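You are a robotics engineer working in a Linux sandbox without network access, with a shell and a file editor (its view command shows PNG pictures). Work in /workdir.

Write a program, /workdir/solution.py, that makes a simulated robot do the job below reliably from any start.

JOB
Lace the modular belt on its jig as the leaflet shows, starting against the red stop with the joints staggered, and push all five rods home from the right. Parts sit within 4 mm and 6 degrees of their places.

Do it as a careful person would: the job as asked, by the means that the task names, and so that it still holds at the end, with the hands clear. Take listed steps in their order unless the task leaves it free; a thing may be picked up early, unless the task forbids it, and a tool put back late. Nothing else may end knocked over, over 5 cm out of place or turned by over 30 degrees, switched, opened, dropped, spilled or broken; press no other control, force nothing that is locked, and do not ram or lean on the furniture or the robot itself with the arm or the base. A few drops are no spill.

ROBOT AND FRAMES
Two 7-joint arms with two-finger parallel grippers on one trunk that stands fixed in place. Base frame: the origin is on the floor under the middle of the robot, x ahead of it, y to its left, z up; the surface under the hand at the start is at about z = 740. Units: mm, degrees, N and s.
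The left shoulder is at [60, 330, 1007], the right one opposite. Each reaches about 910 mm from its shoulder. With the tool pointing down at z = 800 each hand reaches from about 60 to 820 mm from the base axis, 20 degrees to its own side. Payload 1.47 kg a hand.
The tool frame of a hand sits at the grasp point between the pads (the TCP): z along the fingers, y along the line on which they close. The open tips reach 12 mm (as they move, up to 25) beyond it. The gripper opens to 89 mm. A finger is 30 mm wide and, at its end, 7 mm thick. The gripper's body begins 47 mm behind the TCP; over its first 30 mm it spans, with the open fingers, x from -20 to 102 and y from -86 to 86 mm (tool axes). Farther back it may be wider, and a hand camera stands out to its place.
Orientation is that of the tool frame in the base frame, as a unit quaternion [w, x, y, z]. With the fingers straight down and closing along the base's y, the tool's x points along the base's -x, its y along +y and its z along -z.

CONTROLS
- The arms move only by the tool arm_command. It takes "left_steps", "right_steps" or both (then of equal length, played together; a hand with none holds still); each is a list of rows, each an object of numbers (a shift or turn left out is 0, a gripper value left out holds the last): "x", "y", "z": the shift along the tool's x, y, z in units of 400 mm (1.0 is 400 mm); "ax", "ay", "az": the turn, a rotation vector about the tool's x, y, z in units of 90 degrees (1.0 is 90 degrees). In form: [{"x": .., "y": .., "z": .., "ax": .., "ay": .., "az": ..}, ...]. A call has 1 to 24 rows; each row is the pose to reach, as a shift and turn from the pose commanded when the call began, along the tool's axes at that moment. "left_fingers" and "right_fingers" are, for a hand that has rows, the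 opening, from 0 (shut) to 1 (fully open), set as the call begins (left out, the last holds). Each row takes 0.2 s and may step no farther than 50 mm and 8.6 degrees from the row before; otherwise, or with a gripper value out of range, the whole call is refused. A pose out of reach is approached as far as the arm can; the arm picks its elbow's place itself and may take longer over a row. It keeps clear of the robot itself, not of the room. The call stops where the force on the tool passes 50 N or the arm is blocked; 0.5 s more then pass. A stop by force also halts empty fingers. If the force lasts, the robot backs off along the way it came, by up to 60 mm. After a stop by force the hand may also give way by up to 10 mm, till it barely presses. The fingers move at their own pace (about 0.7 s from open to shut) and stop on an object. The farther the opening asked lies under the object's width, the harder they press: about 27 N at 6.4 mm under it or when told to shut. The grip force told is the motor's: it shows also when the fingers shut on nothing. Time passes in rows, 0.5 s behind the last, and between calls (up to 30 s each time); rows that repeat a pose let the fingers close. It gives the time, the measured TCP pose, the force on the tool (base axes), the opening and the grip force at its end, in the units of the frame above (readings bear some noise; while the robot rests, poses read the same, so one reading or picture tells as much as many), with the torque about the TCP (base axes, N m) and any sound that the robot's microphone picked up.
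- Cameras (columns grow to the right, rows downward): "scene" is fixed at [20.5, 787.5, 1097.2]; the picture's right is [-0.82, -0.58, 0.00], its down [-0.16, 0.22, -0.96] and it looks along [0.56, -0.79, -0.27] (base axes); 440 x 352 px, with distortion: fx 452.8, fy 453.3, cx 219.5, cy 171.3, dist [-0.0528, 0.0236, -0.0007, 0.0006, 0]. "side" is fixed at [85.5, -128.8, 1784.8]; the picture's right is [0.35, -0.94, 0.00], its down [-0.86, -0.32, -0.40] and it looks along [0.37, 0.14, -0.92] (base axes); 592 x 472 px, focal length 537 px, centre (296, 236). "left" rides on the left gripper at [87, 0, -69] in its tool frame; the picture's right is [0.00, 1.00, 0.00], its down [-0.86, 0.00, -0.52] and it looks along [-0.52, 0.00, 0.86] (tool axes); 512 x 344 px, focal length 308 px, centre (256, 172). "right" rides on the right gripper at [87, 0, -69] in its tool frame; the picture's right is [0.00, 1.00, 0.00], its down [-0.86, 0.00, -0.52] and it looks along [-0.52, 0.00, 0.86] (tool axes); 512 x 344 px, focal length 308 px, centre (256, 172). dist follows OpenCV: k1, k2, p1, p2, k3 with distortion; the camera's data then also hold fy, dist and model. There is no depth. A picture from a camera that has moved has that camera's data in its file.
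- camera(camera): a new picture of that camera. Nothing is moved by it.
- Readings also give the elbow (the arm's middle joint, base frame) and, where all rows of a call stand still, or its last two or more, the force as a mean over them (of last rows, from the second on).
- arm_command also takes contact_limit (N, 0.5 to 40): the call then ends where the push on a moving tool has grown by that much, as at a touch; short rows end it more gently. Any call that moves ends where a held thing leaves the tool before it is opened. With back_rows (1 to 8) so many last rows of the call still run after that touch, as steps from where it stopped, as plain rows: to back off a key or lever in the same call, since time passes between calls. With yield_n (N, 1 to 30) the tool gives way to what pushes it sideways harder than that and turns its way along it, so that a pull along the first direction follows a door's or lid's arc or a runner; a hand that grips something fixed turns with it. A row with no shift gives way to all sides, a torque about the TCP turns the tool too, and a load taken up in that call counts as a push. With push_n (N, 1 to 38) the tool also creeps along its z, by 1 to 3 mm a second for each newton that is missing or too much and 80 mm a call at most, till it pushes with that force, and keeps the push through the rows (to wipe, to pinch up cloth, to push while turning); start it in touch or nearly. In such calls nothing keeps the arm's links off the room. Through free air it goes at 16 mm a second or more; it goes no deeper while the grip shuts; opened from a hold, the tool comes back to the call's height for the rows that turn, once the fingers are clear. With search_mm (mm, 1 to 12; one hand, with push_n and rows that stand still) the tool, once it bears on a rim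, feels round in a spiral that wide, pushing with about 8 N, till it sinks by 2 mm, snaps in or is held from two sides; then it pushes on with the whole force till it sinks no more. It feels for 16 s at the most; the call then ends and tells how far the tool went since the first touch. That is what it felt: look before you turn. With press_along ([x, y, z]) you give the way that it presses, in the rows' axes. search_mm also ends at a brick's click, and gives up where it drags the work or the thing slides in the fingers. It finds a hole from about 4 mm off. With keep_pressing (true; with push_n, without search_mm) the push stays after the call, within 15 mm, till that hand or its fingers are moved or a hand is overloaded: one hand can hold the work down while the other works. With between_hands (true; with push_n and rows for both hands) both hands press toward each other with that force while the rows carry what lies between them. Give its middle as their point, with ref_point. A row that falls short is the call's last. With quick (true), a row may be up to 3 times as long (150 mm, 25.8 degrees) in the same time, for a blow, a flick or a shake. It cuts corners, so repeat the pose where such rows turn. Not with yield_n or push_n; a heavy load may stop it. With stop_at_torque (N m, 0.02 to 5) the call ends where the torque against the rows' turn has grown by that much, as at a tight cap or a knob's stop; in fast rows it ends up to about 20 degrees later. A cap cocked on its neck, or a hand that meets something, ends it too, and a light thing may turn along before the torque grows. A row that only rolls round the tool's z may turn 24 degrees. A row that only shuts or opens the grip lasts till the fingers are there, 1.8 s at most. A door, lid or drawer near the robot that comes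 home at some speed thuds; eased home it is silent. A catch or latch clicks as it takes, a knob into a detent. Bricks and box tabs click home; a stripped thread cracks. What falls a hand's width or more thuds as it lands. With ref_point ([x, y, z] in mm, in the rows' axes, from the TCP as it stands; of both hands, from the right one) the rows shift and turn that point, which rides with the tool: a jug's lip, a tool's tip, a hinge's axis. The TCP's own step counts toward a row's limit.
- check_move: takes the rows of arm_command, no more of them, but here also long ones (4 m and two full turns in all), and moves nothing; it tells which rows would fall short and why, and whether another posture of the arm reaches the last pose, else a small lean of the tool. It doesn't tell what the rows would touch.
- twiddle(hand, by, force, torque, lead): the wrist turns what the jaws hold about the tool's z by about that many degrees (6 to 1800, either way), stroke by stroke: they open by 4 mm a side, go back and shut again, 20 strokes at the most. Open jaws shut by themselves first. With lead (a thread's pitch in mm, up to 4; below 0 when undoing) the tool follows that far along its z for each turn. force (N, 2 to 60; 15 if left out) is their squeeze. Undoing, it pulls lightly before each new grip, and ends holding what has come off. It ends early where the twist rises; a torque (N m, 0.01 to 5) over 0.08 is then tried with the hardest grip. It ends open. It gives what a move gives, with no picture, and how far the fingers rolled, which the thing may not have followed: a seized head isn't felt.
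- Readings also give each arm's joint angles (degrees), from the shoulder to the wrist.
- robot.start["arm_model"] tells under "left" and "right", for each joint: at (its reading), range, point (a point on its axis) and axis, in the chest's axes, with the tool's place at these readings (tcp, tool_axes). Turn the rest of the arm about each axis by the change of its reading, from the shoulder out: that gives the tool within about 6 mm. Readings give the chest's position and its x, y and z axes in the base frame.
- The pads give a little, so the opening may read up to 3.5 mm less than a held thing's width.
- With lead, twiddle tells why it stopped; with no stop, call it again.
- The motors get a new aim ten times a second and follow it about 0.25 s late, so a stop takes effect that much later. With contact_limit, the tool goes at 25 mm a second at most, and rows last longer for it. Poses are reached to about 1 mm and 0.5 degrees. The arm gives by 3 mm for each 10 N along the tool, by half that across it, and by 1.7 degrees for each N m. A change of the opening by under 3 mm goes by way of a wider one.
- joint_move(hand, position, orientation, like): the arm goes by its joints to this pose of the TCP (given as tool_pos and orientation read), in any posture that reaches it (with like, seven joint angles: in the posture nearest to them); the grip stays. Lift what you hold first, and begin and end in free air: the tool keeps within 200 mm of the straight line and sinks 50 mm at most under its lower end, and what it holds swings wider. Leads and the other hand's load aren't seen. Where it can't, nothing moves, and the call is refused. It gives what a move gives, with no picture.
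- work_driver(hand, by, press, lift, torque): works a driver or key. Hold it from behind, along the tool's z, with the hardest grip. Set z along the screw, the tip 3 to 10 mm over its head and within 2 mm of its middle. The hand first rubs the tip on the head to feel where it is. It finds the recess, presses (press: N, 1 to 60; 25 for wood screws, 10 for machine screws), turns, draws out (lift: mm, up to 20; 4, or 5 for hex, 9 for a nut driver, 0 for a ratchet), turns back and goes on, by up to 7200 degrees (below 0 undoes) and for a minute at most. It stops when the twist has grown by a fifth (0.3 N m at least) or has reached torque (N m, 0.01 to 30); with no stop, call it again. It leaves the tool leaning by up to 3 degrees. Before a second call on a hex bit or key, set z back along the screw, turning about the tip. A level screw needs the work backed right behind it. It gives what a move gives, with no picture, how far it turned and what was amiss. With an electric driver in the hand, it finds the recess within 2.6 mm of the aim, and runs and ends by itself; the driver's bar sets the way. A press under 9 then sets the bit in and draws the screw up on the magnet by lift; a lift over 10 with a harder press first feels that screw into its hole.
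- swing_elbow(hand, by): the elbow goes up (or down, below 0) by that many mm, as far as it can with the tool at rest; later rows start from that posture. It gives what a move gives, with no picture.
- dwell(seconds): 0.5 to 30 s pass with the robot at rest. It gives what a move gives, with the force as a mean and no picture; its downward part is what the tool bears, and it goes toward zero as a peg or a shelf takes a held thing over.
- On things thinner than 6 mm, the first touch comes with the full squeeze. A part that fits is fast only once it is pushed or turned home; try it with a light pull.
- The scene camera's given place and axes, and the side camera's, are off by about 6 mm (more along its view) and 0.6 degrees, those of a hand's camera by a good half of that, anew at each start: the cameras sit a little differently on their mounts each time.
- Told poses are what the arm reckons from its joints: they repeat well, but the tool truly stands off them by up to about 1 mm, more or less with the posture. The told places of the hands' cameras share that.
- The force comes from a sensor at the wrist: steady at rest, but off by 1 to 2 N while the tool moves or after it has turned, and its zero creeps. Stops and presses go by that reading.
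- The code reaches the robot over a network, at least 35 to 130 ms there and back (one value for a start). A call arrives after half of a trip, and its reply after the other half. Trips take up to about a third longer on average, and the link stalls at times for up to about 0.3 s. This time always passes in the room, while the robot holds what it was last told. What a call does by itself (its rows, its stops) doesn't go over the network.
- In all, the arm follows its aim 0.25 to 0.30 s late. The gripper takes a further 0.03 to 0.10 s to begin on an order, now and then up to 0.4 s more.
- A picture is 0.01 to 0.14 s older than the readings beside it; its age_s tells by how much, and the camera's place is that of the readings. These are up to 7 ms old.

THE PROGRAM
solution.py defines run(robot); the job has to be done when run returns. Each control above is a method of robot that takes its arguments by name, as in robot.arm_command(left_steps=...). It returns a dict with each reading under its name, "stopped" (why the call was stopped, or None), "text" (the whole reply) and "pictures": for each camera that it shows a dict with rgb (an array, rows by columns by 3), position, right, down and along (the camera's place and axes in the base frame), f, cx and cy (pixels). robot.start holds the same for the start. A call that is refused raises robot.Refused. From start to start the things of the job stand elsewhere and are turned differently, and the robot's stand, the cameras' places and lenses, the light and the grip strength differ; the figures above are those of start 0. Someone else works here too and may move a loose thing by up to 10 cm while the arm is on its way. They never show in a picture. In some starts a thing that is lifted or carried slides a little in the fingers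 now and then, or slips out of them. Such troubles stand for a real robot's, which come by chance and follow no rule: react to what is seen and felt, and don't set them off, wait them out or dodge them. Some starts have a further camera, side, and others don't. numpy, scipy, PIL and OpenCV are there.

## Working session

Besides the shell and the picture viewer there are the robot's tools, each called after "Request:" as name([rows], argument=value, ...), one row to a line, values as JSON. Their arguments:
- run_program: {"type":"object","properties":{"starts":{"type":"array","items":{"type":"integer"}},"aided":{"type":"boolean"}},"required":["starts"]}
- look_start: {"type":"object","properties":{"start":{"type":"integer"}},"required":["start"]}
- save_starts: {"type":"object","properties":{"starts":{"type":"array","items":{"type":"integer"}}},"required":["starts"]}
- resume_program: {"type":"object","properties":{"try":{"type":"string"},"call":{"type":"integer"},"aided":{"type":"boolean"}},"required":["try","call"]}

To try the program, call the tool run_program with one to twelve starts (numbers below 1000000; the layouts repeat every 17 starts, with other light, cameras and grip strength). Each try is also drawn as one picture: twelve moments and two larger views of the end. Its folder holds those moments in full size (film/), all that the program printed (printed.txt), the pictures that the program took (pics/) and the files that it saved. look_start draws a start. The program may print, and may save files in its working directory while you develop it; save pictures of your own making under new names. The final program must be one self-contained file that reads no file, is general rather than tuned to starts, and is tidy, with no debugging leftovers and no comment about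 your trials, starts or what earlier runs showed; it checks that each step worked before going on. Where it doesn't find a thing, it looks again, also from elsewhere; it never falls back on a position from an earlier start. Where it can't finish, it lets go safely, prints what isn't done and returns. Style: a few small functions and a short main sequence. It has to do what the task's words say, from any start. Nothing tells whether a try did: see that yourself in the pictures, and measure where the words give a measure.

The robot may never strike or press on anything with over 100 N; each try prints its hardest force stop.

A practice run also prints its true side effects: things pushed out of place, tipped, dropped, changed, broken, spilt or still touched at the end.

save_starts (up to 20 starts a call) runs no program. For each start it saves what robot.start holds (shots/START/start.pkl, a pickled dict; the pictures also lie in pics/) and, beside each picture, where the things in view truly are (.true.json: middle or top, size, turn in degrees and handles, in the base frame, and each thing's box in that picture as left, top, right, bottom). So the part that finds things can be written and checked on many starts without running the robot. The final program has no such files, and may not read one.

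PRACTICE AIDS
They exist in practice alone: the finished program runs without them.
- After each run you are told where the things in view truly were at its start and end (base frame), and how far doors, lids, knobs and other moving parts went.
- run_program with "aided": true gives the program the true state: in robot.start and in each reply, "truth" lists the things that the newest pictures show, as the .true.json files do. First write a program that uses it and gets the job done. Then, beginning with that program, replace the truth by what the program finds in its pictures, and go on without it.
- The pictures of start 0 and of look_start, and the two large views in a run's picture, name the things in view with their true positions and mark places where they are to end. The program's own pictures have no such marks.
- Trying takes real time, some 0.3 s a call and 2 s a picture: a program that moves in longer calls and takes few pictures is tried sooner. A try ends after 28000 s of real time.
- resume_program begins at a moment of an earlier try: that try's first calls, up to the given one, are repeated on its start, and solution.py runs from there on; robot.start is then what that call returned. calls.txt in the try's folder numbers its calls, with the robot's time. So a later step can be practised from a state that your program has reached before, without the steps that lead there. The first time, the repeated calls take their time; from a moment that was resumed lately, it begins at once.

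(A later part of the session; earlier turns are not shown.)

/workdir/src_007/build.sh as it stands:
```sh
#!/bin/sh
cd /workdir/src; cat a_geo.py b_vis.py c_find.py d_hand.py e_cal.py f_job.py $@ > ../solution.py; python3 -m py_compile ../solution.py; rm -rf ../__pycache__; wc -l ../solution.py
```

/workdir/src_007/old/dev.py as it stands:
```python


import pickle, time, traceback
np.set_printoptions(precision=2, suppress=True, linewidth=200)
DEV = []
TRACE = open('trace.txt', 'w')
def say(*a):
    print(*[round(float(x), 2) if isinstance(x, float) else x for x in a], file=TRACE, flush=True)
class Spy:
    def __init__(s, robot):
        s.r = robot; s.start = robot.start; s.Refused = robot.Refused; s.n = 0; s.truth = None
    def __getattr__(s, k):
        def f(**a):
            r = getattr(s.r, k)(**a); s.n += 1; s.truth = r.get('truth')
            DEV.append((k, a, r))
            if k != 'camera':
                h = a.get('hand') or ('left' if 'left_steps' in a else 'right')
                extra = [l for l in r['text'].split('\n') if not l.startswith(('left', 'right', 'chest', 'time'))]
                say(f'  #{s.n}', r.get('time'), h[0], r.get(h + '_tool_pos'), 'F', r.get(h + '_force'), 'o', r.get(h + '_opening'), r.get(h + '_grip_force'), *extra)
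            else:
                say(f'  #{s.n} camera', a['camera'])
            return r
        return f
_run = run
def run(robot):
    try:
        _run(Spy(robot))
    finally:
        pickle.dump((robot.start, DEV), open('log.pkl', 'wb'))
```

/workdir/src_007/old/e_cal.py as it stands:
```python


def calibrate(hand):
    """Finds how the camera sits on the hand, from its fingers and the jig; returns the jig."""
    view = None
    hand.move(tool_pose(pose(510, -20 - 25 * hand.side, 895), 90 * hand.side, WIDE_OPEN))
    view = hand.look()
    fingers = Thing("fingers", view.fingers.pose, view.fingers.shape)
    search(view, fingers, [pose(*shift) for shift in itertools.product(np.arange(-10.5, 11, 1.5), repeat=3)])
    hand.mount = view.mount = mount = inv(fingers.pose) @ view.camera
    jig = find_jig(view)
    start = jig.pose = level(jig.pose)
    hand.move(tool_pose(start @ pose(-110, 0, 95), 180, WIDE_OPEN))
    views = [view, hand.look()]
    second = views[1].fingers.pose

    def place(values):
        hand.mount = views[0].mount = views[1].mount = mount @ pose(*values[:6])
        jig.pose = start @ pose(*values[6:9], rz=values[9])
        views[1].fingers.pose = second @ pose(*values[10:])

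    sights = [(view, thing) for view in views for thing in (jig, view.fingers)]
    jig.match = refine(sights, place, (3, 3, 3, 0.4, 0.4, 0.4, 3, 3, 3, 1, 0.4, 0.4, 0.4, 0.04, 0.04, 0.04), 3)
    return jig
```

```bash
cd /workdir/src; cat c_find.py
```

```text
# ---------------------------------------------------------------- finding things

FLAT, FREE = (5, 5, 0.7, 0, 0, 5), (8, 8, 8, 8, 8, 8)


def patches(mask):
    """The pixels of each larger patch of a mask."""
    labels = cv2.connectedComponents(mask.astype(np.uint8))[1]
    sizes = np.bincount(labels.ravel())
    return [np.argwhere(labels == label)[:, ::-1] for label in range(1, len(sizes)) if sizes[label] > 200]


def find_jig(view):
    """The jig, known by the red stop at its far end, or None."""
    red, green, blue = view.image.transpose(2, 0, 1) + 8
    jigs = []
    for patch, z in itertools.product(patches((red > 1.8 * green) & (green < 1.4 * blue)), range(-3, 22, 4)):
        middle, sides, angle = cv2.minAreaRect(view.on_plane(patch, z)[:, :2].astype(np.float32))
        if 115 < max(sides) < 190 and min(sides) < 35:
            jig = Thing("jig", forward(pose(*middle, z, rz=angle + 90 * (sides[0] > sides[1]))) @ pose(-4, 4, -9))
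            search(view, jig, [pose(x, y, rz=turn) for x in (-2, 0, 2) for y in range(-20, 21, 2)
                               for turn in range(-2, 3)])
            fit([view], jig, (5, 5, 5, 0.5, 0.5, 2), 6)
            jigs.append(jig)
    return max((jig for jig in jigs if jig.match > 0.62), key=lambda jig: jig.match, default=None)


def plan_view(view, plane, radius, known=()):
    """The edge field around the origin of a plane, at 2 mm a pixel, without the fingers and the known edges."""
    span = np.arange(-radius, radius) - 0.5
    pixels = view.project(apply(plane, np.stack(np.meshgrid(span, span, 0), -1)[:, :, 0]))
    clear = np.ones(view.image.shape[:2], np.uint8)
    for solid in view.fingers.shape.solids:
        outline = view.project(apply(view.fingers.pose, solid.reshape(-1, 3)))
        cv2.fillConvexPoly(clear, cv2.convexHull(outline.astype(np.int32)), 0)
    clear = cv2.erode(clear, np.ones((3, 3)))
    for thing in known:
        column, row = np.rint(view.project(apply(thing.pose, visible_edges(view, thing, known)[0]))).astype(int).T
        clear[row, column] = 0
    clear = cv2.remap(cv2.erode(clear, np.ones((5, 5))), pixels.astype(np.float32), None, cv2.INTER_NEAREST)
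    return halved(edge_field(view.colours(pixels), 0.7) * (clear * view.inside(pixels)))


def halved(field):
    return (field[::2, ::2] + field[1::2, ::2] + field[::2, 1::2] + field[1::2, 1::2]) / 4


@functools.cache
def outline_template(size, turn):
    """The edge field of a module's top face, as plan_view() would show it."""
    image = np.zeros((472, 472, 3), np.float32)
    for solid in SHAPES[size + " belt"].solids:
        corners = (apply(pose(59, 59, rz=turn), solid.reshape(-1, 3))[:, :2] * 4).astype(np.int32)
        cv2.fillConvexPoly(image, cv2.convexHull(corners), (12, 12, 12))
    field = halved(edge_field(cv2.resize(image, (118, 118), interpolation=cv2.INTER_AREA), 0.3))
    return field / abs(field).sum()


def module_guesses(field, size):
    """Poses in a plan view that look like a module's outline, the best first."""
    turns = range(-90, 90, 4)
    scores = np.array([fftconvolve(field, outline_template(size, turn).conj(), "same").real for turn in turns])
    best = scores.max(0)
    rows, columns = np.nonzero((best > 0.08) & (best == cv2.dilate(best, np.ones((9, 9)))))
    peaks = sorted(zip(rows, columns), key=lambda peak: -best[peak])[:40]
    return [pose(2 * column - len(field), 2 * row - len(field), rz=turns[scores[:, row, column].argmax()])
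            for row, column in peaks]


def core(module):
    """Points within a module's body."""
    half = half_length(module.kind) - 5
    return apply(module.pose, [(x, y, THICKNESS - 4) for x in (-8, 8) for y in np.linspace(-half, half, 8)])


def colour_share(view, module, others):
    """How much of a module shows in the colour of its kind."""
    pixels, distances = view.project(core(module)), norm(core(module) - view.camera[:3, 3], axis=1)
    pixels = pixels[view.inside(pixels) & (view.cast(pixels, [view.fingers, *others])[0] > distances)]
    if len(pixels) < 8:
        return 0
    red, green, blue = view.colours(pixels[None])[0].T + 5
    white = np.percentile(view.image[..., 1], 80) + 110 * np.mean(view.image[..., 1] > 250)
    is_blue, is_bright = blue > np.minimum(1.8 * red, red + 80), green > 0.68 * white
    is_plain = ~is_blue & (red < 1.4 * blue)
    return np.mean(is_blue if module.kind == "long belt" else is_plain & (is_bright == ("flight" in module.kind)))


def find_modules(view, z, middle, radius, others=()):
    """The modules that lie flat at height z within radius of middle."""
    field, guesses = plan_view(view, pose(*middle[:2], z + THICKNESS), radius), []
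    for size in ("long", "short"):
        for guess, (kind, least) in itertools.product(module_guesses(field, size), ((" flight", 0.6), (" belt", 0.8))):
            module = Thing(size + kind, pose(*middle[:2], z) @ guess)
            taken = any(other.match > 0.8 and overlap(module, other) for other in guesses)
            if not taken and colour_share(view, module, others) > least:
                fit([view], module, FLAT, 3, others)
                guesses.append(module)
    found = []
    for module in sorted(guesses, key=lambda m: (0.6 - m.match) * half_length(m.kind)):
        if module.match > 0.68 and not any(overlap(module, other) for other in found):
            found.append(module)
    return [module for module in found if view.shows(footprint(module))]


@functools.cache
def aspects(kind, count=90):
    """A module seen from all round: its pose across the line of sight, its edge points and their directions."""
    view = View({"rgb": np.zeros((150, 150, 3)), "f": 190, "cx": 75, "cy": 75}, pose(z=-900), 0, pose(z=710))
    found = []
    for k in range(count):
        where = pose(rx=np.degrees(np.arccos(2 * k / (count - 1) - 1))) @ pose(z=-THICKNESS / 2, rz=68.75 * k)
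        points, across = visible_edges(view, Thing(kind, where))
        found.append((where, (view.project(apply(where, points)) - view.centre) @ [1, 1j], across @ [1, 1j]))
    return found


def tumbled_guesses(view, kind, planes, known, size=120):
    """Poses of a module that lies any way round with its middle on one of the planes, the best first."""
    spectra = [fft2(plan_view(view, plane, size, known).astype(np.complex64)) for plane in planes]
    spins, guesses = np.arange(60)[:, None], []
    turned = np.exp(1j * np.radians(6 * spins))
    for where, points, across in aspects(kind):
        templates, cells = np.zeros((len(spins), size, size), np.complex64), np.rint(turned * points / 2)
        templates[spins, cells.imag.astype(int), cells.real.astype(int)] = (turned * across) ** 2
        templates = fft2(templates / norm(templates, axis=(1, 2), keepdims=True)).conj()
        for plane, spectrum in zip(planes, spectra):
            scores = ifft2(spectrum * templates).real
            spin, row, column = np.unravel_index(scores.argmax(), scores.shape)
            spot = view.facing(plane @ pose(2 * column - size, 2 * row - size))
            guesses.append((scores.max(), spot @ pose(rz=6 * spin) @ where))
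    return [where for _, where in sorted(guesses, key=lambda guess: -guess[0])[:30]]


def find_tumbled(view, kind, point, known):
    """A list with the module of this kind, if any, that lies any way round near the point, among known things."""
    gaze = view.facing(pose(*point - view.camera[:3, 3]) @ view.camera)
    found = []
    for guess in tumbled_guesses(view, kind, [gaze @ pose(z=z) for z in range(-50, 51, 20)], known):
        module = Thing(kind, guess)
        fit([view], module, FREE, 5)
        if fit([view], module, FREE, 3, known) > 0.78 and colour_share(view, module, known) > 0.4:
            if -PLATE_HEIGHT - 6 < module.points[:, 2].min() < FLIGHT_TOP and clearance(core(module), known) > 0:
                found.append(module)
    return sorted(found, key=lambda module: -module.match)[:1]


def fit_module(views, module, others):
    """Fits a module to views from two places; returns whether they confirm it."""
    fit(views, module, FREE, 3, others)
    if module.pose[2, 2] > np.cos(np.radians(3)):
        module.pose = level(module.pose)
        fit(views, module, FLAT, 2, others)
    return module.match > 0.66


def orange(colours, depth=1.5):
    """Where the colours are a rod's; where their red is overexposed, they need a yellow of that depth."""
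    red, green, blue = np.moveaxis(colours, -1, 0) + 8
    return (red > 1.6 * green) & (green > 1.25 * blue) | (red > 235) & (green > depth * blue)


def strips(points):
    """The frames (y along them) of the narrow strips that hold most of some points on a level plane."""
    for _ in range(5):
        if len(points) > 150:
            turns = np.radians(np.arange(180))
            offsets = np.c_[np.cos(turns), np.sin(turns)] @ points[:, :2].T
            offsets = (offsets - offsets.min()).astype(int)
            counts = np.array([np.convolve(np.bincount(row, minlength=offsets.max() + 9), np.hanning(9), "same")
                               for row in offsets])
            turn, offset = np.unravel_index(counts.argmax(), counts.shape)
            within = abs(offsets[turn] - offset) <= 5
            dx, dy, x, y = cv2.fitLine(points[within, :2].astype(np.float32), cv2.DIST_L2, 0, 0.01, 0.01).ravel()
            yield forward(pose(x, y, points[0, 2], rz=np.degrees(np.arctan2(-dx, dy))))
            points = points[~within]


def rods_in(view, mask):
    """Head and tip of each rod that shows in its whole length in a mask, as if it lay at the rack's height."""
    for patch in patches(mask):
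        points = view.on_plane(patch, RACK_HEIGHT - PLATE_HEIGHT)
        for axis in strips(points):
            across, along, _ = apply(inv(axis), points).T
            inner, near = abs(across) < 2, abs(across) < 7
            if inner.sum() > 0.3 * (abs(across) < 14).sum() and 115 < np.ptp(along[inner]) < 210:
                spans = along[inner].min(), along[inner].max()
                parts = [across[near & (abs(along - spot) < 8)] for spot in (*spans, np.mean(spans))]
                back, front, shaft = (min(part.max(initial=0), -part.min(initial=0)) for part in parts)
                ends = apply(axis, [(0, span, 0) for span in spans])
                if view.shows(ends + unit(ends - ends[::-1]) * 2):
                    yield ends[::-1] if front > max(back, shaft) + 0.9 else ends


def rod_ends(view):
    bright = view.image[..., 0] > 0.6 * np.percentile(view.image[..., 0], 80)
    return max((list(rods_in(view, orange(view.image, depth) & bright)) for depth in (1.6, 1.8, 1.45, 2)), key=len)


def rod_between(head, tip):
    x, y, z = unit(tip - head)
    return pose(*tip, rz=np.degrees(np.arctan2(-x, y))) @ pose(rx=np.degrees(np.arcsin(z))) @ pose(y=-ROD_LENGTH)


def find_rods(view):
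    return [Thing("rod", rod_between(*ends)) for ends in rod_ends(view)]


def fit_rod(views, rod):
    """Sets right the heights of the ends of a rod from the first view, by the second; returns whether both agree."""
    first, second = views
    pixels = first.project(min(rod_ends(first), key=lambda ends: apart(rod_between(*ends), rod.pose)))
    heights = np.array(list(itertools.product(range(-28, 28, 3), repeat=2)))
    search(second, rod, [inv(rod.pose) @ rod_between(*first.on_plane(pixels, z[:, None])) for z in heights])
    return fit(views, rod, (3, 5, 3, 3, 0, 3), 4) > 0.55
```

```bash
cd /workdir/src; cat d_hand.py e_cal.py
```

```text
# ---------------------------------------------------------------- the hands

LEFT, RIGHT = 1, -1
WIDE_OPEN = 89.0
CLEAR_HEIGHT = 75.0  # of the TCP; the finger tips then pass over the flights
WORK_SPACE = pose(620, 0, TABLE_Z + PLATE_HEIGHT)  # stands in for the jig's frame while the jig is sought


def tool_pose(where, turn, opening):
    """The tool pointing down, with the middle of its finger tips at the given pose."""
    return where @ pose(z=tip_reach(opening), rz=turn) @ pose(ry=180)


def nearest_on_path(path, point):
    places = []
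    for start, end in zip(path, path[1:]):
        change, offset = coordinates(inv(start) @ end), coordinates(inv(start) @ point)
        places.append(start @ pose(*change * np.clip(offset @ change / (change @ change + 1e-9), 0, 1)))
    return min(places, key=lambda place: norm(coordinates(inv(place) @ point)))


class Hand:
    def __init__(self, robot, side):
        self.robot, self.side, self.name = robot, side, "left" if side == LEFT else "right"
        self.mount, self.view = CAMERA_MOUNT, None
        self.base = inv(WORK_SPACE)  # the base frame, as this hand's camera finds it from the jig
        self.read(robot.start)
        self.aim = self.told  # the commanded pose, from which the robot counts the next rows

    @property
    def pose(self):
        return self.base @ self.told

    def read(self, reply):
        w, x, y, z = reply[self.name + "_orientation"]
        self.told = pose(*reply[self.name + "_tool_pos"], *Rotation.from_quat([x, y, z, w]).as_rotvec(degrees=True))
        self.opening, self.force = reply[self.name + "_opening"], norm(reply[self.name + "_force"])
        self.loaded = reply[self.name + "_grip_force"] > 5 and self.opening > 2
        self.twist = abs(reply[self.name + "_joint angles"][2])  # of the upper arm

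    def command(self, rows, **options):
        """Sends poses in the base frame as one call; returns whether it ran to its end."""
        steps = [coordinates(inv(self.aim) @ row) / [400, 400, 400, 90, 90, 90] for row in rows]
        options[self.name + "_steps"] = [dict(zip(("x", "y", "z", "ax", "ay", "az"), map(float, s))) for s in steps]
        reply = self.robot.arm_command(**options)
        self.read(reply)
        aim = nearest_on_path([self.aim, *rows], self.told) if reply["stopped"] else rows[-1]
        miss = coordinates(inv(aim) @ self.told)
        astray = norm(miss) > 2.5 + 0.3 * max(self.force, options.get("contact_limit", 0))
        self.aim = aim @ pose(*miss.clip(-1, 1) * [0.2, 0.2, 0.2, 0.05, 0.05, 0.05])
        if astray or "the measured one" in reply["text"]:
            self.aim = self.told
        return not reply["stopped"] and norm(miss) < 10

    def move(self, *targets, step=40, **options):
        """Goes through the targets in straight lines, step mm a row; returns whether nothing stopped it."""
        rows = [self.aim]
        for target in targets:
            change = coordinates(inv(self.base @ rows[-1]) @ target)
            count = int(max(norm(change[:3]) / step, norm(change[3:]) / 8.3)) + 1
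            if norm(change) > step / 8 or target is targets[-1]:
                rows += [rows[-1] @ pose(*change * (k + 1) / count) for k in range(count)]
        rows.append(rows[-1])
        return all(self.command(rows[i:i + 24], **options) for i in range(1, len(rows), 24))

    def feel(self, *targets, step=5, force=5):
        """Goes slowly through the targets till it touches something; returns how far it is from the last."""
        self.move(*targets, step=step, contact_limit=force)
        return apart(self.pose, targets[-1])

    def turn_of(self, tool):
        """The heading of a tool pose, counted within the range of this wrist."""
        return ((heading(tool) * self.side + 30) % 360 - 30) * self.side

    def travel(self, target, opening=None, height=CLEAR_HEIGHT, via=()):
        """Goes up, across by way of some (x, y) and down to the target, rolling the wrist on its way."""
        up, over = (at_height(end, max(height, end[2, 3])) for end in (self.pose, target))
        corners = [np.r_[corner, height] for corner in via] or [(up + over)[:3, 3] / 2]
        lengths = np.cumsum(norm(np.diff([up[:3, 3], *corners, over[:3, 3]], axis=0), axis=1) + 1)
        turns = np.interp(lengths, (0, lengths[-1]), (self.turn_of(up), self.turn_of(over)))
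        between = [pose(*corner, rz=turn) @ pose(ry=180) for corner, turn in zip(corners, turns)]
        return self.move(up, *between, over, target, **self.fingers(opening))

    def descend(self, target, opening):
        """Goes across and feels its way down to the target; returns whether it got there."""
        self.travel(at_height(target, self.pose[2, 3]), opening)
        return self.feel(target) < 4

    def fingers(self, opening):
        return {} if opening is None else {self.name + "_fingers": opening / WIDE_OPEN}

    def grip(self, opening):
        self.command([self.aim] * 2, **self.fingers(opening))

    def holds(self, width):
        return abs(self.opening - width) < 3

    def park(self):
        """Goes to rest before the shoulder and lifts the elbow, which keeps the joints off their limits."""
        rest = tool_pose(pose(-240, 330 * self.side, 150), 90 * self.side, WIDE_OPEN)
        if apart(self.pose, rest) > 60:
            self.travel(rest)
        for _ in range(6):
            if self.twist > 15:
                self.read(self.robot.swing_elbow(hand=self.name, by=200))

    def look(self):
        picture = self.robot.camera(camera=self.name)["pictures"][self.name]
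        self.view = View(picture, self.pose, self.opening, self.mount)
        return self.view


# ---------------------------------------------------------------- the bench

class Trouble(Exception):
    """The job cannot be carried on."""


def place_camera(views):
    """Finds roughly how the camera sits on the hand, by the dark fingers that all the views share."""
    view = copy.copy(views[0])
    view.image = np.max([each.image for each in views], 0)
    fingers = Thing("fingers", view.fingers.pose, view.fingers.shape)
    search(view, fingers, [view.mount @ pose(x, y, 2 * z) @ inv(view.mount)
                           for x, y, z in itertools.product(range(-9, 10), repeat=3)])
    return inv(fingers.pose) @ view.camera


def reconcile(hand, first, second, jig):
    """Adjusts the camera's mount and the jig's pose to two views; returns whether both then agree."""
    mount = place_camera([first, second])
    start = level(first.fingers.pose @ mount @ inv(first.camera) @ jig.pose)

    def place(values):
        first.mount = second.mount = mount @ pose(*values[:6])
        jig.pose = start @ pose(*values[6:9], rz=values[9])
        second.fingers.pose = hand.pose @ pose(*values[10:])

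    sights = [(view, thing) for view in (first, second) for thing in (jig, view.fingers)]
    refine(sights, place, (3, 3, 3, 0.4, 0.4, 0.4, 3, 3, 3, 1, 0.4, 0.4, 0.4, 0.04, 0.04, 0.04), 4)
    return all(refine([sight], lambda values: None, [0], 0) > 0.5 for sight in sights)


def calibrate(hand):
    """Looks about till the jig shows; finds where it stands and how the camera sits on the hand."""
    for x, y, z in ((-115, -40, 150), (-115, -40, 190), (-40, -40, 190), (-190, -40, 190), (-115, 80, 220)):
        hand.travel(tool_pose(pose(x, y * hand.side, z), 90 * hand.side, WIDE_OPEN), WIDE_OPEN)
        first = hand.look()
        jig = find_jig(first)
        if jig:
            hand.travel(tool_pose(level(jig.pose) @ pose(-110, 0, 95), 180, WIDE_OPEN))
            if reconcile(hand, first, hand.look(), jig):
                hand.mount, hand.base = first.mount, inv(jig.pose) @ hand.base
                return
    raise Trouble("the jig is nowhere to be seen")


class Bench:
    """The hands, and what is known of the things."""

    def __init__(self, robot):
        self.hands = {side: Hand(robot, side) for side in (LEFT, RIGHT)}
        self.jig = Thing("jig", pose())
        self.loose, self.belt, self.rods = [], [], []

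    @property
    def built(self):
        return [self.jig, *self.belt, *self.rods]

    def use(self, side):
        """The hand of that side, with the other one out of its way."""
        self.hands[-side].park()
        if self.hands[side].twist > 40:
            self.hands[side].park()
        return self.hands[side]

    def look_at_jig(self, hand, *things):
        """A close view, set right by what it shows of the jig."""
        view, jig = hand.look(), Thing("jig", pose())
        if track(view, jig, (0.3, 0.3, 0.3, 0, 0, 0), 2, [*self.belt[-6:], *things], 0.5):
            hand.base = inv(jig.pose) @ hand.base
            view.fingers.pose = hand.pose
        return view

    def note(self, view, kind, point, radius):
        """Takes note of the loose things that a view shows around a point; returns the new ones of this kind."""
        found = find_rods(view)
        found += [module for module in find_modules(view, -PLATE_HEIGHT, point, radius, [self.jig])
                  if not overlap(module, self.jig, -16)]
        if abs(point[1]) < HALF_LANE + 30:
            found += [module for module in find_modules(view, 0, (-PLATE_LENGTH / 2, 0), 170, [self.jig])
                      if overlap(module, self.jig) and not any(overlap(module, laid) for laid in self.belt)]

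        def is_new(thing):
            return thing.kind == kind and not any(old.kind == kind and overlap(old, thing) for old in self.loose)

        sure = [thing for thing in found if thing.match > (0.88 if "belt" in thing.kind else 0.8)]
        if kind != "rod" and not any(is_new(thing) and norm(thing.middle - point) < radius - 70 for thing in sure):
            for module in find_tumbled(view, kind, point, self.built + sure):
                found = [module] + [thing for thing in found if thing in sure or not overlap(thing, module)]
        new = sorted(filter(is_new, found), key=lambda thing: norm(thing.middle - point))
        self.loose = found + [old for old in self.loose if not any(overlap(old, thing) for thing in found)]
        return new
```

```bash
cd /workdir/src; cat f_job.py; cat dev.py drop.py
```

```text
# ---------------------------------------------------------------- fetching things

MODULE_WIDTH, ROD_WIDTH = 2 * HALF_DEPTH, 2 * ROD_RADIUS
HOVER_HEIGHT = 95.0
LOOKOUTS = [(-110, 140, 200), (-110, 290, 200), (-150, -25, 130), (10, 110, 160), (-230, 130, 160),
            (-20, 290, 160), (-230, 290, 160), (-110, 420, 200)]


def grasp(hand, thing, shift=0.0):
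    """The tool's pose for lifting a thing: across a rod's shaft, or across a module's knuckles."""
    if thing.kind == "rod":
        tips = thing.pose @ pose(0, 68 + shift, -6)
        floor = 0 if abs(tips[1, 3]) < HALF_LANE else -PLATE_HEIGHT
        return tool_pose(at_height(tips, max(tips[2, 3], floor + 0.3)), -90, ROD_WIDTH)
    turn = 90 * hand.side + 180 * (abs(heading(thing.pose)) > 90)
    return tool_pose(thing.pose @ pose(0, shift, 2), turn, MODULE_WIDTH)


def width_of(thing):
    return ROD_WIDTH if thing.kind == "rod" else MODULE_WIDTH


def hover(hand, thing):
    """Brings the open hand to where its camera shows a thing well, and returns that view."""
    if thing.kind == "rod":
        hand.travel(pose(z=80) @ grasp(hand, thing) @ pose(15, -55), ROD_WIDTH + 10)
    else:
        above = forward(pose(*thing.middle[:2], HOVER_HEIGHT, rz=heading(thing.pose)))
        hand.travel(tool_pose(above, 90 * hand.side, WIDE_OPEN), WIDE_OPEN)
    return hand.look()


def approach(bench, kind, near):
    """Brings an open hand over the loose thing of this kind that is nearest to a point; returns both."""
    lookouts = itertools.product(LOOKOUTS, (RIGHT, LEFT) if kind == "rod" else (LEFT, RIGHT))
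    for _ in range(4 * len(LOOKOUTS)):
        known = [thing for thing in bench.loose if thing.kind == kind]
        if known:
            thing = min(known, key=lambda thing: norm(thing.middle - near))
            bench.loose.remove(thing)
            hand = bench.use(RIGHT if kind == "rod" or thing.middle[1] < -HALF_LANE else LEFT)
            for seen in bench.note(hover(hand, thing), kind, thing.middle, 130):
                if apart(seen.pose, thing.pose) < 20:
                    return hand, seen
        else:
            for (x, y, z), side in itertools.islice(lookouts, 1):
                hand = bench.use(side)
                hand.travel(tool_pose(pose(x, y * side, z), 90 * side, WIDE_OPEN), WIDE_OPEN)
                view = hand.look()
                bench.note(view, kind, view.on_plane(view.centre[None], -PLATE_HEIGHT)[0], 280)
    raise Trouble(f"no {kind} is to be seen")


def attempts(bench, kind, place, near):
    """Time and again: a hand over a loose thing of this kind, that thing, and how far off its middle to grip it."""
    for shift in (0, 0, 9, -9) * 3:
        hand, thing = approach(bench, kind, near)
        thing.place = place
        yield hand, thing, shift
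        near = thing.middle
    raise Trouble(f"the {kind} could not be brought to its place")


def take(hand, tool, width, lead, play):
    """Feels its way to the tool's pose and shuts the fingers; draws back again unless they hold that width."""
    before, opening = hand.pose, hand.opening
    if hand.feel(tool @ pose(z=-lead), tool, step=4, force=4) < play:
        hand.grip(0)
        if hand.holds(width):
            return True
        hand.grip(opening)
    hand.move(hand.pose @ pose(z=-lead), before)
    return False


def surroundings(bench, thing):
    return [other for other in bench.loose + bench.belt if 0 < apart(other.pose, thing.pose) < 170] + [bench.jig]


def pick(bench, hand, thing, shift):
    """Grips a thing near that far from its middle, where the fingers have room; returns whether it holds."""
    opening, around = width_of(thing) + 10, surroundings(bench, thing)
    points = finger_shape(opening).points[::2]

    def merit(option):
        return min(clearance(apply(grasp(hand, thing, option), points), around), 4) - 0.05 * abs(option - shift)

    shift = max(range(-12, 13, 3), key=merit)
    if hand.descend(grasp(hand, thing, shift) @ pose(z=-32), opening):
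        views = [hand.view, hand.look()]
        seen = fit_rod(views, thing) if thing.kind == "rod" else fit_module(views, thing, around)
        return seen and take(hand, grasp(hand, thing, shift), width_of(thing), 23, 4)
    return False


def draw_clear(bench, hand, module):
    """Draws a gripped module out from under the jig's overhanging edge."""
    def trouble(shift):
        moved = Thing(module.kind, shift @ module.pose)
        crowded = any(overlap(moved, other, 1) for other in bench.loose if other is not module)
        return overlap(moved, bench.jig, 2.5), crowded, norm(shift[:3, 3])

    if core(module)[:, 2].max() < -8 and overlap(module, bench.jig, 2.5):
        shifts = [pose(*spot, 1) for radius in range(3, 46, 3) for spot in arc(0, 0, radius, 0, 330, 12)]
        hand.feel(min(shifts, key=trouble) @ hand.pose)


def let_go(hand):
    """Sets down whatever the fingers hold, where they are."""
    if hand.loaded:
        hand.feel(at_height(hand.pose, tip_reach(hand.opening) - PLATE_HEIGHT + 1), force=3)
        hand.grip(min(hand.opening + 8, WIDE_OPEN))


def see_in_hand(bench, hand, thing):
    """Finds how a held thing lies in the fingers, should it have slid."""
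    view = bench.look_at_jig(hand, thing)
    if fit([view], thing, (1, 1, 0.3, 0.2, 0.2, 0.5), 3, bench.built) < 0.8:
        slid = Thing(thing.kind, thing.pose)
        pivot = inv(thing.pose) @ hand.pose @ pose(z=tip_reach(hand.opening) - 5)
        search(view, slid, [pivot @ pose(x, 0, z, ry=tilt) @ inv(pivot)
                            for x in range(-20, 21, 2) for z in (-3, 0, 3) for tilt in range(-30, 31, 3)])
        if fit([view], slid, (1, 3, 2, 3, 4 * (thing.kind != "rod"), 1), 4, bench.built) > thing.match + 0.1:
            thing.pose, thing.match = slid.pose, slid.match


def seek_fallen(bench, hand, thing, way):
    """Looks for a thing that has left the fingers: along the way they were to take, then around it."""
    spots = [spot for a, b in zip(way, way[1:]) for spot in np.linspace(a, b, 12)]
    spots.sort(key=lambda spot: norm(spot - thing.middle[:2]))
    spots += [np.minimum(spot, (40, np.inf)) for spot in arc(*spots[0], 95, 0, 300, 6)]
    bench.loose.remove(thing)
    while spots:
        x, y = spots[0]
        guess = Thing(thing.kind, pose(*(x, y, 0) - thing.middle) @ thing.pose)
        for seen in bench.note(hover(hand, guess), thing.kind, guess.middle, 130):
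            thing.pose = seen.pose
            return
        spots = [spot for spot in spots if norm(spot - (x, y)) > 50]


def carry(bench, hand, thing, target, height, via=()):
    """Lifts a gripped thing and carries it to the target; returns whether it is still held."""
    hold, width = inv(hand.pose) @ thing.pose, hand.opening
    way = [thing.middle[:2], *via, Thing(thing.kind, target).middle[:2]]
    if thing.kind != "rod":
        draw_clear(bench, hand, thing)
    held = hand.move(at_height(hand.pose, max(height, hand.pose[2, 3] + 20)), step=20) and hand.holds(width)
    held = held and hand.travel(target @ inv(hold), height=hand.pose[2, 3], via=via) and hand.holds(width)
    thing.pose = hand.pose @ hold
    if not held:
        hand.grip(0)
        let_go(hand)
        seek_fallen(bench, hand, thing, way)
    return held


# ---------------------------------------------------------------- modules that lie awkwardly

def lies_upright(module):
    return abs(module.pose[2, 0]) < 0.2 and module.pose[2, 2] > 0.8


def ways_to_tip(frame, kind, has_room):
    """Tool poses and widths for gripping a module, each with the attitude from which it then falls upright.

    One that lies on its back takes a leaning hand; where there is no room for that, it is only moved.
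    """
    roll = (np.degrees(np.arctan2(-frame[2, 0], frame[2, 2])) + 10) % 360 - 10
    if frame[2, 1] > 0.7:
        end = frame @ pose(0, half_length(kind) - 14, THICKNESS / 2, rx=-90)
        yield tool_pose(end, 90, MODULE_WIDTH), MODULE_WIDTH, pose(rx=45)
    elif frame[2, 1] > -0.7 and roll < 190:
        angle = roll - 55 if roll > 100 and has_room else roll
        attitude = pose(rz=90) @ pose(ry=roll) if roll > 100 and not has_room else pose(rz=-90) @ pose(ry=0.64 * angle)
        for y in knuckle_places(kind):
            tips = pose(-PITCH / 2, -y, THICKNESS / 2, ry=-angle) @ pose(10 if angle > 140 else -10, 0, -1.7)
            yield tool_pose(frame @ tips, 0, KNUCKLE_WIDTH), KNUCKLE_WIDTH, attitude


def tip_onto_plate(bench, hand, module):
    """Takes a module that is tumbled or hemmed in by a knuckle, and tips it onto the free end of the plate."""
    stage = np.array([max(module.place[0, 3] - 70, 62 - PLATE_LENGTH) - half_length(module.kind), -35, 0])
    around, first = surroundings(bench, module), hand.view
    hand.move(hand.pose @ pose(10, 50 * hand.side))
    if not fit_module([first, hand.look()], module, around):
        return
    ways = [(frame, *way) for frame in (module.pose, module.pose @ pose(rz=180))
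            for way in ways_to_tip(frame, module.kind, norm(module.middle - stage) < 40 and 70 < heading(frame) < 110)]

    def merit(way):
        _, tool, width, _ = way
        room = clearance(apply(tool, finger_shape(width + 6).points[::4]), around)
        return min(room, 3) + 0.2 * tool[2, 3] - 0.05 * norm(tool[:3, 3] - stage) - 50 * abs(tool[2, 2])

    module.pose, tool, width, attitude = max(ways, key=merit)
    tipped = Thing(module.kind, attitude)
    target = pose(*stage[:2] - tipped.middle[:2], 30 - tipped.points[:, 2].min()) @ attitude
    if hand.descend(tool @ pose(z=-25), width + 6) and take(hand, tool, width, 12, 3):
        if carry(bench, hand, module, target, 45 + apply(inv(tool), module.points)[:, 2].max()):
            hand.feel(pose(z=-33) @ hand.pose, force=3)
            hand.grip(width + 5)
            hand.move(hand.pose @ pose(z=-45), step=5)
            module.pose = pose(*stage, rz=heading(attitude))


# ---------------------------------------------------------------- laying modules

FIRST_ROW, BELT_SHIFT = 26.3, 0.8
KNUCKLE_OPENING = 17.0


def module_place(row, side):
    y = 3 * KNUCKLE_PITCH - 0.4 - half_length(ROWS[row][side == RIGHT])
    return pose(-FIRST_ROW - PITCH * row, side * y + BELT_SHIFT)


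def knuckle_grasp(where):
    """The tool's pose for holding a module by one of its rear knuckles."""
    return tool_pose(where @ pose(-29, -KNUCKLE_PITCH / 4, 5.3), 180, KNUCKLE_WIDTH)


def set_down(bench, hand, module):
    """Carries a module past the belt and sets it on the plate behind its place; returns whether that worked."""
    (x, y), (start_x, start_y) = module.place[:2, 3], module.pose[:2, 3]
    spot = pose(max(x - MODULE_WIDTH, 12 - PLATE_LENGTH), y - BELT_SHIFT - 2.5 * np.sign(y))
    beside = np.sign(start_y) * (HALF_LANE + 60)
    via = [(start_x, max(start_y, beside, key=abs)), (spot[0, 3], beside)] if start_x > spot[0, 3] + 15 else []
    module.pose = forward(module.pose)
    if not carry(bench, hand, module, pose(z=17) @ spot, 45, via):
        return False
    see_in_hand(bench, hand, module)
    shift = spot @ inv(level(module.pose))
    hand.feel(at_height(shift @ hand.pose, hand.pose[2, 3] - 3), pose(z=-1.5) @ shift @ hand.pose, force=3)
    hand.grip(MODULE_WIDTH + 8)
    hand.move(at_height(hand.pose, CLEAR_HEIGHT))
    module.pose = spot
    return True


def take_by_knuckle(bench, hand, module):
    """Grips the module on the plate by a rear knuckle; returns whether it holds."""
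    hand.travel(pose(z=16) @ knuckle_grasp(module.pose), KNUCKLE_OPENING)
    for _ in range(3):
        if not track(bench.look_at_jig(hand, module), module, FLAT, 4, bench.built, 0.62):
            break
        if take(hand, knuckle_grasp(module.pose), KNUCKLE_WIDTH, 11, 2.5):
            return True
    return False


def offset(module, x):
    """How far the point at x on a module's middle line is ahead of its place, and to the left of it."""
    return apply(inv(module.place) @ module.pose, (x, 0, THICKNESS / 2))[:2] - (x, 0)


def sideways_aims(module, neighbours):
    """The offsets at which a module has most play as its knuckles enter, and at which it is to stay."""
    ahead = [offset(other, -PITCH / 2)[1] for other in neighbours if other.place[0, 3] > module.place[0, 3]]
    beside = [offset(other, 0)[1] for other in neighbours if other.place[0, 3] == module.place[0, 3]]
    entry = (max(ahead) + min(ahead + beside)) / 2 if ahead else sum(beside)
    return entry, beside[0] if beside else 0.7 * entry


def slide_in(bench, hand, module):
    """Slides the held module along the plate into its place; returns whether it got there."""
    neighbours = [other for other in bench.belt[-3:] if other.place[0, 3] - module.place[0, 3] < 1.5 * PITCH and
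                  abs(other.place - module.place)[1, 3] < half_length(other.kind) + half_length(module.kind) + 2]
    height, hold = hand.pose[2, 3] + 0.6, inv(knuckle_grasp(pose()))
    # A right module passes a tooth of the jig with its outer side, then its neighbour with its inner one.
    run_up = [(-31, 1.5), (-26, -2), (-20, -2)] if module.place[1, 3] < 0 else [(-30, 0), (-20, 0)]

    def slide(spots):
        module.pose = hand.pose @ hold
        home = hand.pose[:2, 3] - offset(module, PITCH / 2)
        hand.feel(*[pose(*home + spot, height, rx=180) for spot in spots], step=4)
        module.pose = hand.pose @ hold

    slide(run_up)
    for attempt, dither in enumerate((0, 0, 0, 0.4, -0.4, 0, 0.8, -0.8, 0.3, -0.3, 0, 0)):
        view = bench.look_at_jig(hand, module)
        for thing in (*neighbours, module):
            track(view, thing, (2, 1, 0.5, 0.2, 0.2, 1), 2.5, [*bench.built, module])
        hold = inv(hand.pose) @ module.pose
        (x, y), (entry, stay) = offset(module, 0), sideways_aims(module, neighbours)
        if x > -1.4 - 0.1 * attempt and abs(y - stay) < 0.35 + 0.1 * attempt:
            return True
        if not hand.holds(KNUCKLE_WIDTH):
            break
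        way = run_up + [(-17.5, entry + dither), (-11, entry + dither), (-6, stay), (0.3, stay)]
        slide([spot for spot in way if spot[0] > min(x - 6, -7)])
    return False


def seat(bench, hand, module):
    """Moves a module from the plate behind its place into that place; returns whether it got there."""
    for _ in range(3):
        if not take_by_knuckle(bench, hand, module):
            return False
        seated = slide_in(bench, hand, module)
        hand.grip(KNUCKLE_OPENING - 1)
        hand.move(pose(z=12) @ hand.pose, at_height(hand.pose, CLEAR_HEIGHT), step=20)
        if seated:
            return True
    raise Trouble(f"the {module.kind} does not go into its place")


def lay_module(bench, row, side):
    place, missed = module_place(row, side), []
    for hand, module, shift in attempts(bench, ROWS[row][side == RIGHT], place, apply(place, (-MODULE_WIDTH, 0, 0))):
        if (missed and norm(missed.pop() - module.middle) < 10) or not lies_upright(module):
            tip_onto_plate(bench, hand, module)
        elif not pick(bench, hand, module, shift):
            missed.append(module.middle)
        elif set_down(bench, hand, module) and seat(bench, hand, module):
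            bench.loose.remove(module)
            bench.belt.append(module)
            return


# ---------------------------------------------------------------- lacing

def rod_place(bench):
    """Where the rod belongs that joins the last two rows."""
    x = np.mean([apply(bench.belt[index].pose, (way * PITCH / 2, 0, 0))[0] for index, way in ((-1, 1), (-3, -1))])
    return pose(x, BELT_SHIFT + 0.4 - 3 * KNUCKLE_PITCH, THICKNESS / 2)


def thread(bench, hand, rod):
    """Leads the held rod a third of its length into the knuckles; returns whether it went in."""
    low = footprint(rod)[:, 1].max() < -HALF_LANE and abs(heading(rod.pose)) < 30
    if not carry(bench, hand, rod, rod.place @ pose(0, -ROD_LENGTH - 8, 15), 45 if low else CLEAR_HEIGHT):
        return False
    see_in_hand(bench, hand, rod)
    hold = inv(hand.pose) @ rod.pose
    depth = -inv(hold)[1, 3] - 30
    for x, z in ((0, 0.6), (0, 2.5), (0, -1.5), (2, 0.6), (-2, 0.6)):
        before, inside = (rod.place @ pose(x, y, z) @ inv(hold) for y in (-ROD_LENGTH - 6, depth))
        if hand.feel(before, inside, force=8) < 8:
            hand.grip(ROD_WIDTH + 12)
            rod.pose = hand.pose @ hold
            return True
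    hand.move(before, pose(y=-25) @ before)
    let_go(hand)
    return False


def push_home(bench, hand, rod):
    """Pushes the rod's head with the shut fingers till it stops; returns whether it is seen to be home."""
    def behind_head(y):
        return tool_pose(rod.place @ pose(0, y - ROD_HEAD - 16, -5), -90, 0)

    out = (rod.pose - rod.place)[1, 3]
    hand.move(behind_head(out - 10))
    hand.grip(0)
    for force in (6, 12, 20):
        hand.feel(behind_head(-4), behind_head(force), force=force)
        if (hand.pose - behind_head(0))[1, 3] > -1.5:
            break
    hand.move(pose(y=-5) @ hand.pose, at_height(pose(y=-5) @ hand.pose, CLEAR_HEIGHT))
    rod.pose = rod.place
    view = bench.look_at_jig(hand, rod)
    for module in bench.belt[-4:]:
        track(view, module, (2, 1, 0.3, 0, 0, 1), 2.5, bench.built)
    return head_is_home(view, rod)


def head_is_home(view, rod):
    head, beyond = view.project(apply(rod.place, [(0, 1 - ROD_HEAD, 5), (0, -2.5 - ROD_HEAD, 5)]))
    across = np.outer(np.arange(-5, 6), (1, 0))
    seen = orange(view.colours(np.array([head + across, beyond + across]))).any(1)
    return seen[0] and not seen[1]


def lace(bench):
    place = rod_place(bench)
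    for hand, rod, shift in attempts(bench, "rod", place, place[:3, 3]):
        if pick(bench, hand, rod, shift) and thread(bench, hand, rod):
            if not push_home(bench, hand, rod):
                raise Trouble("the rod does not go home")
            bench.loose.remove(rod)
            bench.rods.append(rod)
            return


def run(robot):
    bench = Bench(robot)
    try:
        for side in (RIGHT, LEFT):
            calibrate(bench.use(side))
        for row in range(len(ROWS)):
            for side in (LEFT, RIGHT):
                lay_module(bench, row, side)
            if row > 0:
                lace(bench)
    except (Trouble, robot.Refused) as trouble:
        print(f"Not done: {trouble}; {len(bench.belt)} of 12 modules are laid, {len(bench.rods)} of 5 rods are home.")
    for hand in bench.hands.values():
        let_go(hand)
        hand.park()


import pickle, time, traceback, sys
np.set_printoptions(precision=2, suppress=True, linewidth=200)
DEV = []
TRACE = globals().get('TRACE') or open('trace.txt', 'w')
def say(*a):
    print(*[round(float(x), 2) if isinstance(x, float) else x for x in a], file=TRACE, flush=True)
def show(t):
    return f'{t.kind} {coordinates(t.pose)} m{t.match:.2f}'
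class Spy:
    def __init__(s, robot):
        s.r = robot; s.start = robot.start; s.Refused = robot.Refused; s.n = 0
    def __getattr__(s, k):
        def f(**a):
            r = getattr(s.r, k)(**a); s.n += 1
            DEV.append((k, a, r))
            g = sys._getframe(1)
            while g.f_code.co_name in ('command', '_command', 'move', '<genexpr>', 'feel', 'travel', 'grip', 'look', 'look_at_jig', 'w', 'slide', 'hover', 'descend'): g = g.f_back
            if k != 'camera':
                h = a.get('hand') or ('left' if 'left_steps' in a else 'right')
                extra = [l[:110] for l in r['text'].split('\n') if not l.startswith(('left', 'right', 'chest', 'time'))]
                say(f'  #{s.n}', g.f_code.co_name, r.get('time'), h[0], r.get(h + '_tool_pos'), 'F', r.get(h + '_force'), 'o', r.get(h + '_opening'), *extra)
            else:
                say(f'  #{s.n}', g.f_code.co_name, 'camera', a['camera'])
            return r
        return f
def wrap(name, after):
    f = globals()[name]
    def w(*a, **k):
        r = f(*a, **k); after(r, *a); return r
    globals()[name] = w
wrap('track', lambda r, v, t, *a: say('    track', show(t), r))
wrap('calibrate', lambda r, h: say('CAL', h.name, coordinates(inv(h.base)), coordinates(inv(CAMERA_MOUNT) @ h.mount)))
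wrap('approach', lambda r, *a: say('APPROACH', r[0].name, show(r[1])))
wrap('find_modules', lambda r, *a: say('    found', [f'{t.kind} {t.pose[:3, 3].round()} {t.match:.2f}' for t in r]))
wrap('find_tumbled', lambda r, *a: say('    tumbled', [show(t) for t in r]))
wrap('fit_module', lambda r, v, t, o: say('    fit_module', r, show(t)))
wrap('find_rods', lambda r, *a: r and say('    rods', [show(t) for t in r]))
wrap('sideways_aims', lambda r, m, n: say('  AIMS at', offset(m, 0), 'front', offset(m, 19), 'aims', np.array(r), [offset(o, -19) for o in n]))
for _n in ('see_in_hand', 'pick', 'carry', 'set_down', 'take_by_knuckle', 'slide_in', 'thread', 'push_home', 'tip_onto_plate', 'seek_fallen'):
    wrap(_n, lambda r, b, h, t, *a, _n=_n: say(_n.upper(), r, show(t)))
_run = run
def run(robot):
    t0 = time.time()
    try:
        _run(Spy(robot))
    finally:
        say('real', time.time() - t0, time.ctime(t0))
        if not globals().get('REPLAY'): pickle.dump((robot.start, DEV), open('log.pkl', 'wb'))


# development only: lets go of the carried thing at a random row
import random
DROP = dict(p=0.6, left=None, seen=set(), pics=True, kinds=None)
_carry0 = carry
_cmd0 = Hand.command
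def _command(self, rows, **options):
    if DROP['left'] is None or 'contact_limit' in options:
        return _cmd0(self, rows, **options)
    if len(rows) <= 6 and not DROP.get('lifted'):
        DROP['lifted'] = True
        if DROP['left'] > 0.15: return _cmd0(self, rows, **options)
        f = 0.5 + DROP['left'] * 3
    else:
        f = max(DROP['left'] - 0.15, 0) / 0.85
    DROP['left'] = None
    x = f * (len(rows) - 2); k = int(x)
    path = [self.aim] + rows
    last = path[k] @ pose(*coordinates(inv(path[k]) @ path[k + 1]) * (x - k))
    _cmd0(self, rows[:k] + [last], **options)
    _cmd0(self, (rows[k:k + 2] + [rows[min(k + 1, len(rows) - 1)]]), **self.fingers(self.opening + 14))
    _cmd0(self, [self.aim] * 2, **self.fingers(0))
    say('DROPPED at', (self.base @ last)[:3, 3], 'fraction', f)
    return False
Hand.command = _command
def carry(bench, hand, thing, *a):
    key = tuple(thing.place[:3, 3].round())
    if key not in DROP['seen'] and random.random() < DROP['p']:
        DROP.update(left=random.random(), lifted=False)
    DROP['seen'].add(key)
    before = DEV[-1][2]['truth']
    DROP['before'] = before
    r = _carry0(bench, hand, thing, *a)
    DROP['left'] = None
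    return r
_seek0 = seek_fallen
def seek_fallen(bench, hand, thing, way):
    _seek0(bench, hand, thing, way)
    for t in DEV[-1][2]['truth']:
        if t not in DROP['before'] and t['name'].startswith(thing.kind.replace('rod', 'hinge')):
            say('LANDED', t['name'], apply(hand.base, t['centre']).round(), 'yaw', t['yaw'], 'tilt', t['tilt'])
```

```bash
cd /workdir; ./src/build.sh; ls; ls tries 2>/dev/null | tail -30; cat w/seq.py; cat w/jt.py; cat w/ev.sh; cat w/pm.py; cat w/r1.py; cat w/core.py
```

```text
1207 ../solution.py
pics
runs
shots
solution.py
src
src_007
start0
w
import sys,glob,re,numpy as np
from scipy.spatial.transform import Rotation as R
num=lambda s: np.array(re.search(r'\[(.*?)\]',s).group(1).split(),float)
for d in sorted(glob.glob(f'/workdir/runs/{sys.argv[1]}*')):
    out=[];n=0;looks=0;cur=[]
    for l in open(d+'/trace.txt').read().split('\n'):
        m=re.match(r'  #(\d+) (\w+)',l);w=l.split()
        if m:
            n=int(m.group(1))
            if m.group(2) in('seek_fallen','approach') and 'camera' in l: looks+=1
            if 'passed its limit' in l or 'blocked' in l: cur.append(f'!HIT#{n}')
            if 'reach' in l or 'short' in l: cur.append(f'!reach#{n}')
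            if 'left the tool' in l: cur.append('!slip')
        elif not w: pass
        elif w[0]=='LANDED': cur.append(f"L{num(l).astype(int).tolist()}t{w[-1]}".replace(' ',''))
        elif w[0] in('APPROACH','SEEK_FALLEN'):
            c=num(l);t=np.degrees(np.arccos(R.from_rotvec(c[3:],degrees=True).as_matrix()[2,2].clip(-1,1)))
            if not cur: cur.append(w[2][0]+w[3][0].strip('[')+':')
            cur.append(f"{'A' if w[0][0]=='A' else 'seek'}{looks}#{n}"+(f't{t:.0f}' if t>2 and w[0][0]=='A' else ''));looks=0
        elif w[0]=='TIP_ONTO_PLATE': cur.append('TIP')
        elif w[0] in('PICK','CARRY','TAKE_BY_KNUCKLE','SLIDE_IN','THREAD','PUSH_HOME'):
            if w[1]=='False': cur.append('no'+w[0][:5].lower())
            elif w[0] in('SLIDE_IN','PUSH_HOME'):
                if len(cur)>2: out.append(' '.join(cur)+' ok')
                cur=[]
    print('==',d.split('/')[-1],open(d+'/printed.txt').read()[-200:].strip());print(*['  '+o for o in out+[' '.join(cur)] if o],sep='\n')
import pickle,numpy as np,glob,sys
for d in sorted(glob.glob(f'../runs/{sys.argv[1]}*')):
    st,L=pickle.load(open(d+'/log.pkl','rb'));o=[]
    for h in('left','right'):
        J=np.array([r[h+'_joint angles'] for k,a,r in L if k!='camera'])
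        o.append(h[0]+' '+' '.join(f'{a:.0f}..{b:.0f}' for a,b in zip(J.min(0),J.max(0))))
    print(d[-7:],*o,sum(k=='joint_move' for k,a,r in L),sep=' | ')
#!/bin/sh
cd /workdir/runs
for d in $1*; do echo "== $d: $(cat $d/printed.txt | head -3)"; grep -E "^(PICK|CARRY|TAKE_BY_KNUCKLE|SLIDE_IN|THREAD|PUSH_HOME) False|left the tool|passed its limit|blocked|short of|reach|sound|thud" $d/trace.txt | sed 's/stops so far.*at [0-9]* N stopped/ stopped/; s/; the commanded.*//' | cut -c1-170; done
# usage: pm.py rundir cols scale callnumbers...   (pictures from log.pkl)
import sys,cv2,glob,pickle,numpy as np
d=glob.glob(f'/workdir/runs/{sys.argv[1]}')[0];cols=int(sys.argv[2]);sc=float(sys.argv[3]);ims=[]
st,L=pickle.load(open(d+'/log.pkl','rb'))
for n in sys.argv[4:]:
    k,a,r=L[int(n)-1];im=np.asarray(r['pictures'][a['camera']]['rgb'])[...,::-1]
    im=cv2.resize(im,(int(512*sc),int(344*sc)),interpolation=cv2.INTER_CUBIC)
    cv2.putText(im,n,(5,18),0,0.6,(0,0,255),1);ims.append(im)
while len(ims)%cols: ims.append(ims[0]*0)
cv2.imwrite('/workdir/w/m.png',np.vstack([np.hstack(ims[i:i+cols]) for i in range(0,len(ims),cols)]))
from core import *
import re
def views_of(run,nums):
    d=glob.glob(f'/workdir/runs/{run}')[0];st,L=pickle.load(open(d+'/log.pkl','rb'));cal={}
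    for l in open(d+'/trace.txt'):
        if l.startswith('CAL'):
            a,b=[np.array(x.split(),float) for x in re.findall(r'\[(.*?)\]',l)];cal[l.split()[1]]=inv(pose(*a)),CAMERA_MOUNT@pose(*b)
    out=[]
    for n in nums:
        k,a,r=L[n-1];h=a['camera'];i=n-2
        while L[i][0]=='camera' or not(h+'_steps' in L[i][1] or L[i][1].get('hand')==h): i-=1
        q=L[i][2];w,x,y,z=q[h+'_orientation']
        v=View(r['pictures'][h],cal[h][0]@pose(*q[h+'_tool_pos'],*Rotation.from_quat([x,y,z,w]).as_rotvec(degrees=True)),q[h+'_opening'],cal[h][1])
        v.truth=[dict(t,where=apply(cal[h][0],t['centre'])-[0,0,1.2]) for t in r.get('truth',[])];v.name=f'{run[-2:]}#{n}';out.append(v)
    return out
if __name__=='__main__':
    V=[]
    for s,n in ((21,(197,309)),(22,(197,297,325)),(24,(158,248,343,403)),(32,(150,377,381)),(33,(155,222)),(17,(161,))): V+=views_of(f'008_start{s}',n)
    pickle.dump(V,open('rodv.pkl','wb'))
    sheet([draw(v,[],.8,v.name) for v in V],4)
exec(''.join(open(f'/workdir/src/{n}.py').read() for n in ('a_geo','b_vis','c_find','d_hand','e_cal','f_job')))
import pickle,glob,json,time
np.set_printoptions(precision=2,suppress=True,linewidth=160)
def log(n): return pickle.load(open(glob.glob(f'/workdir/runs/{n}_*')[0]+'/log.pkl','rb'))
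def draw(view,things,S=1,label=''):
    im=cv2.resize(view.image[...,::-1],None,fx=S,fy=S,interpolation=cv2.INTER_CUBIC).clip(0,255).astype(np.uint8)
    for t in things:
        p,_=visible_edges(view,t,things)
        for q in ((view.project(apply(t.pose,p))+.5)*S).astype(int): im[q[1],q[0]]=(255,0,255)
        q=(view.project(t.pose[:3,3])*S).astype(int);cv2.putText(im,f'{t.match:.2f}',tuple(map(int,q)),0,.5,(0,160,0),1)
    cv2.putText(im,label,(5,18),0,0.6,(0,0,255),1)
    return im
def sheet(ims,cols,name='m.png'):
    ims=list(ims)
    while len(ims)%cols: ims.append(ims[0]*0)
    cv2.imwrite('/workdir/w/'+name,np.vstack([np.hstack(ims[i:i+cols]) for i in range(0,len(ims),cols)]))
def truth(i): return json.load(open(f'/workdir/shots/{i%17}/pics/000_left.true.json'))['things']
def compare(found,i):
    out=[]
    for m in found:
        t=min(truth(i),key=lambda t:norm(np.array(t['centre'][:2])-m.pose[:2,3]));d=m.pose[:2,3]-t['centre'][:2];a=(heading(m.pose)-t['yaw'])%180-90
        ok=t['name'].startswith(m.kind) and norm(d)<6 and abs(a)<3
        out.append(f"{''.join(w[0] for w in m.kind.split())}{m.match:.2f}"+('' if ok else f'!BAD{m.pose[:2,3].round()}'))
    return ' '.join(out)
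def fingercal(v):
    ghost=Thing('fingers',v.fingers.pose,v.fingers.shape)
    search(v,ghost,[pose(*p) for p in itertools.product(np.arange(-9,10,1.5),repeat=3)])
    m=v.mount=inv(ghost.pose)@v.fingers.pose@v.mount
    def place(x): v.mount=m@pose(*x)
    v.fingers.match=refine([(v,v.fingers)],place,(3,3,3,.2,.2,.2),2)
    return coordinates(v.mount@inv(CAMERA_MOUNT))
```

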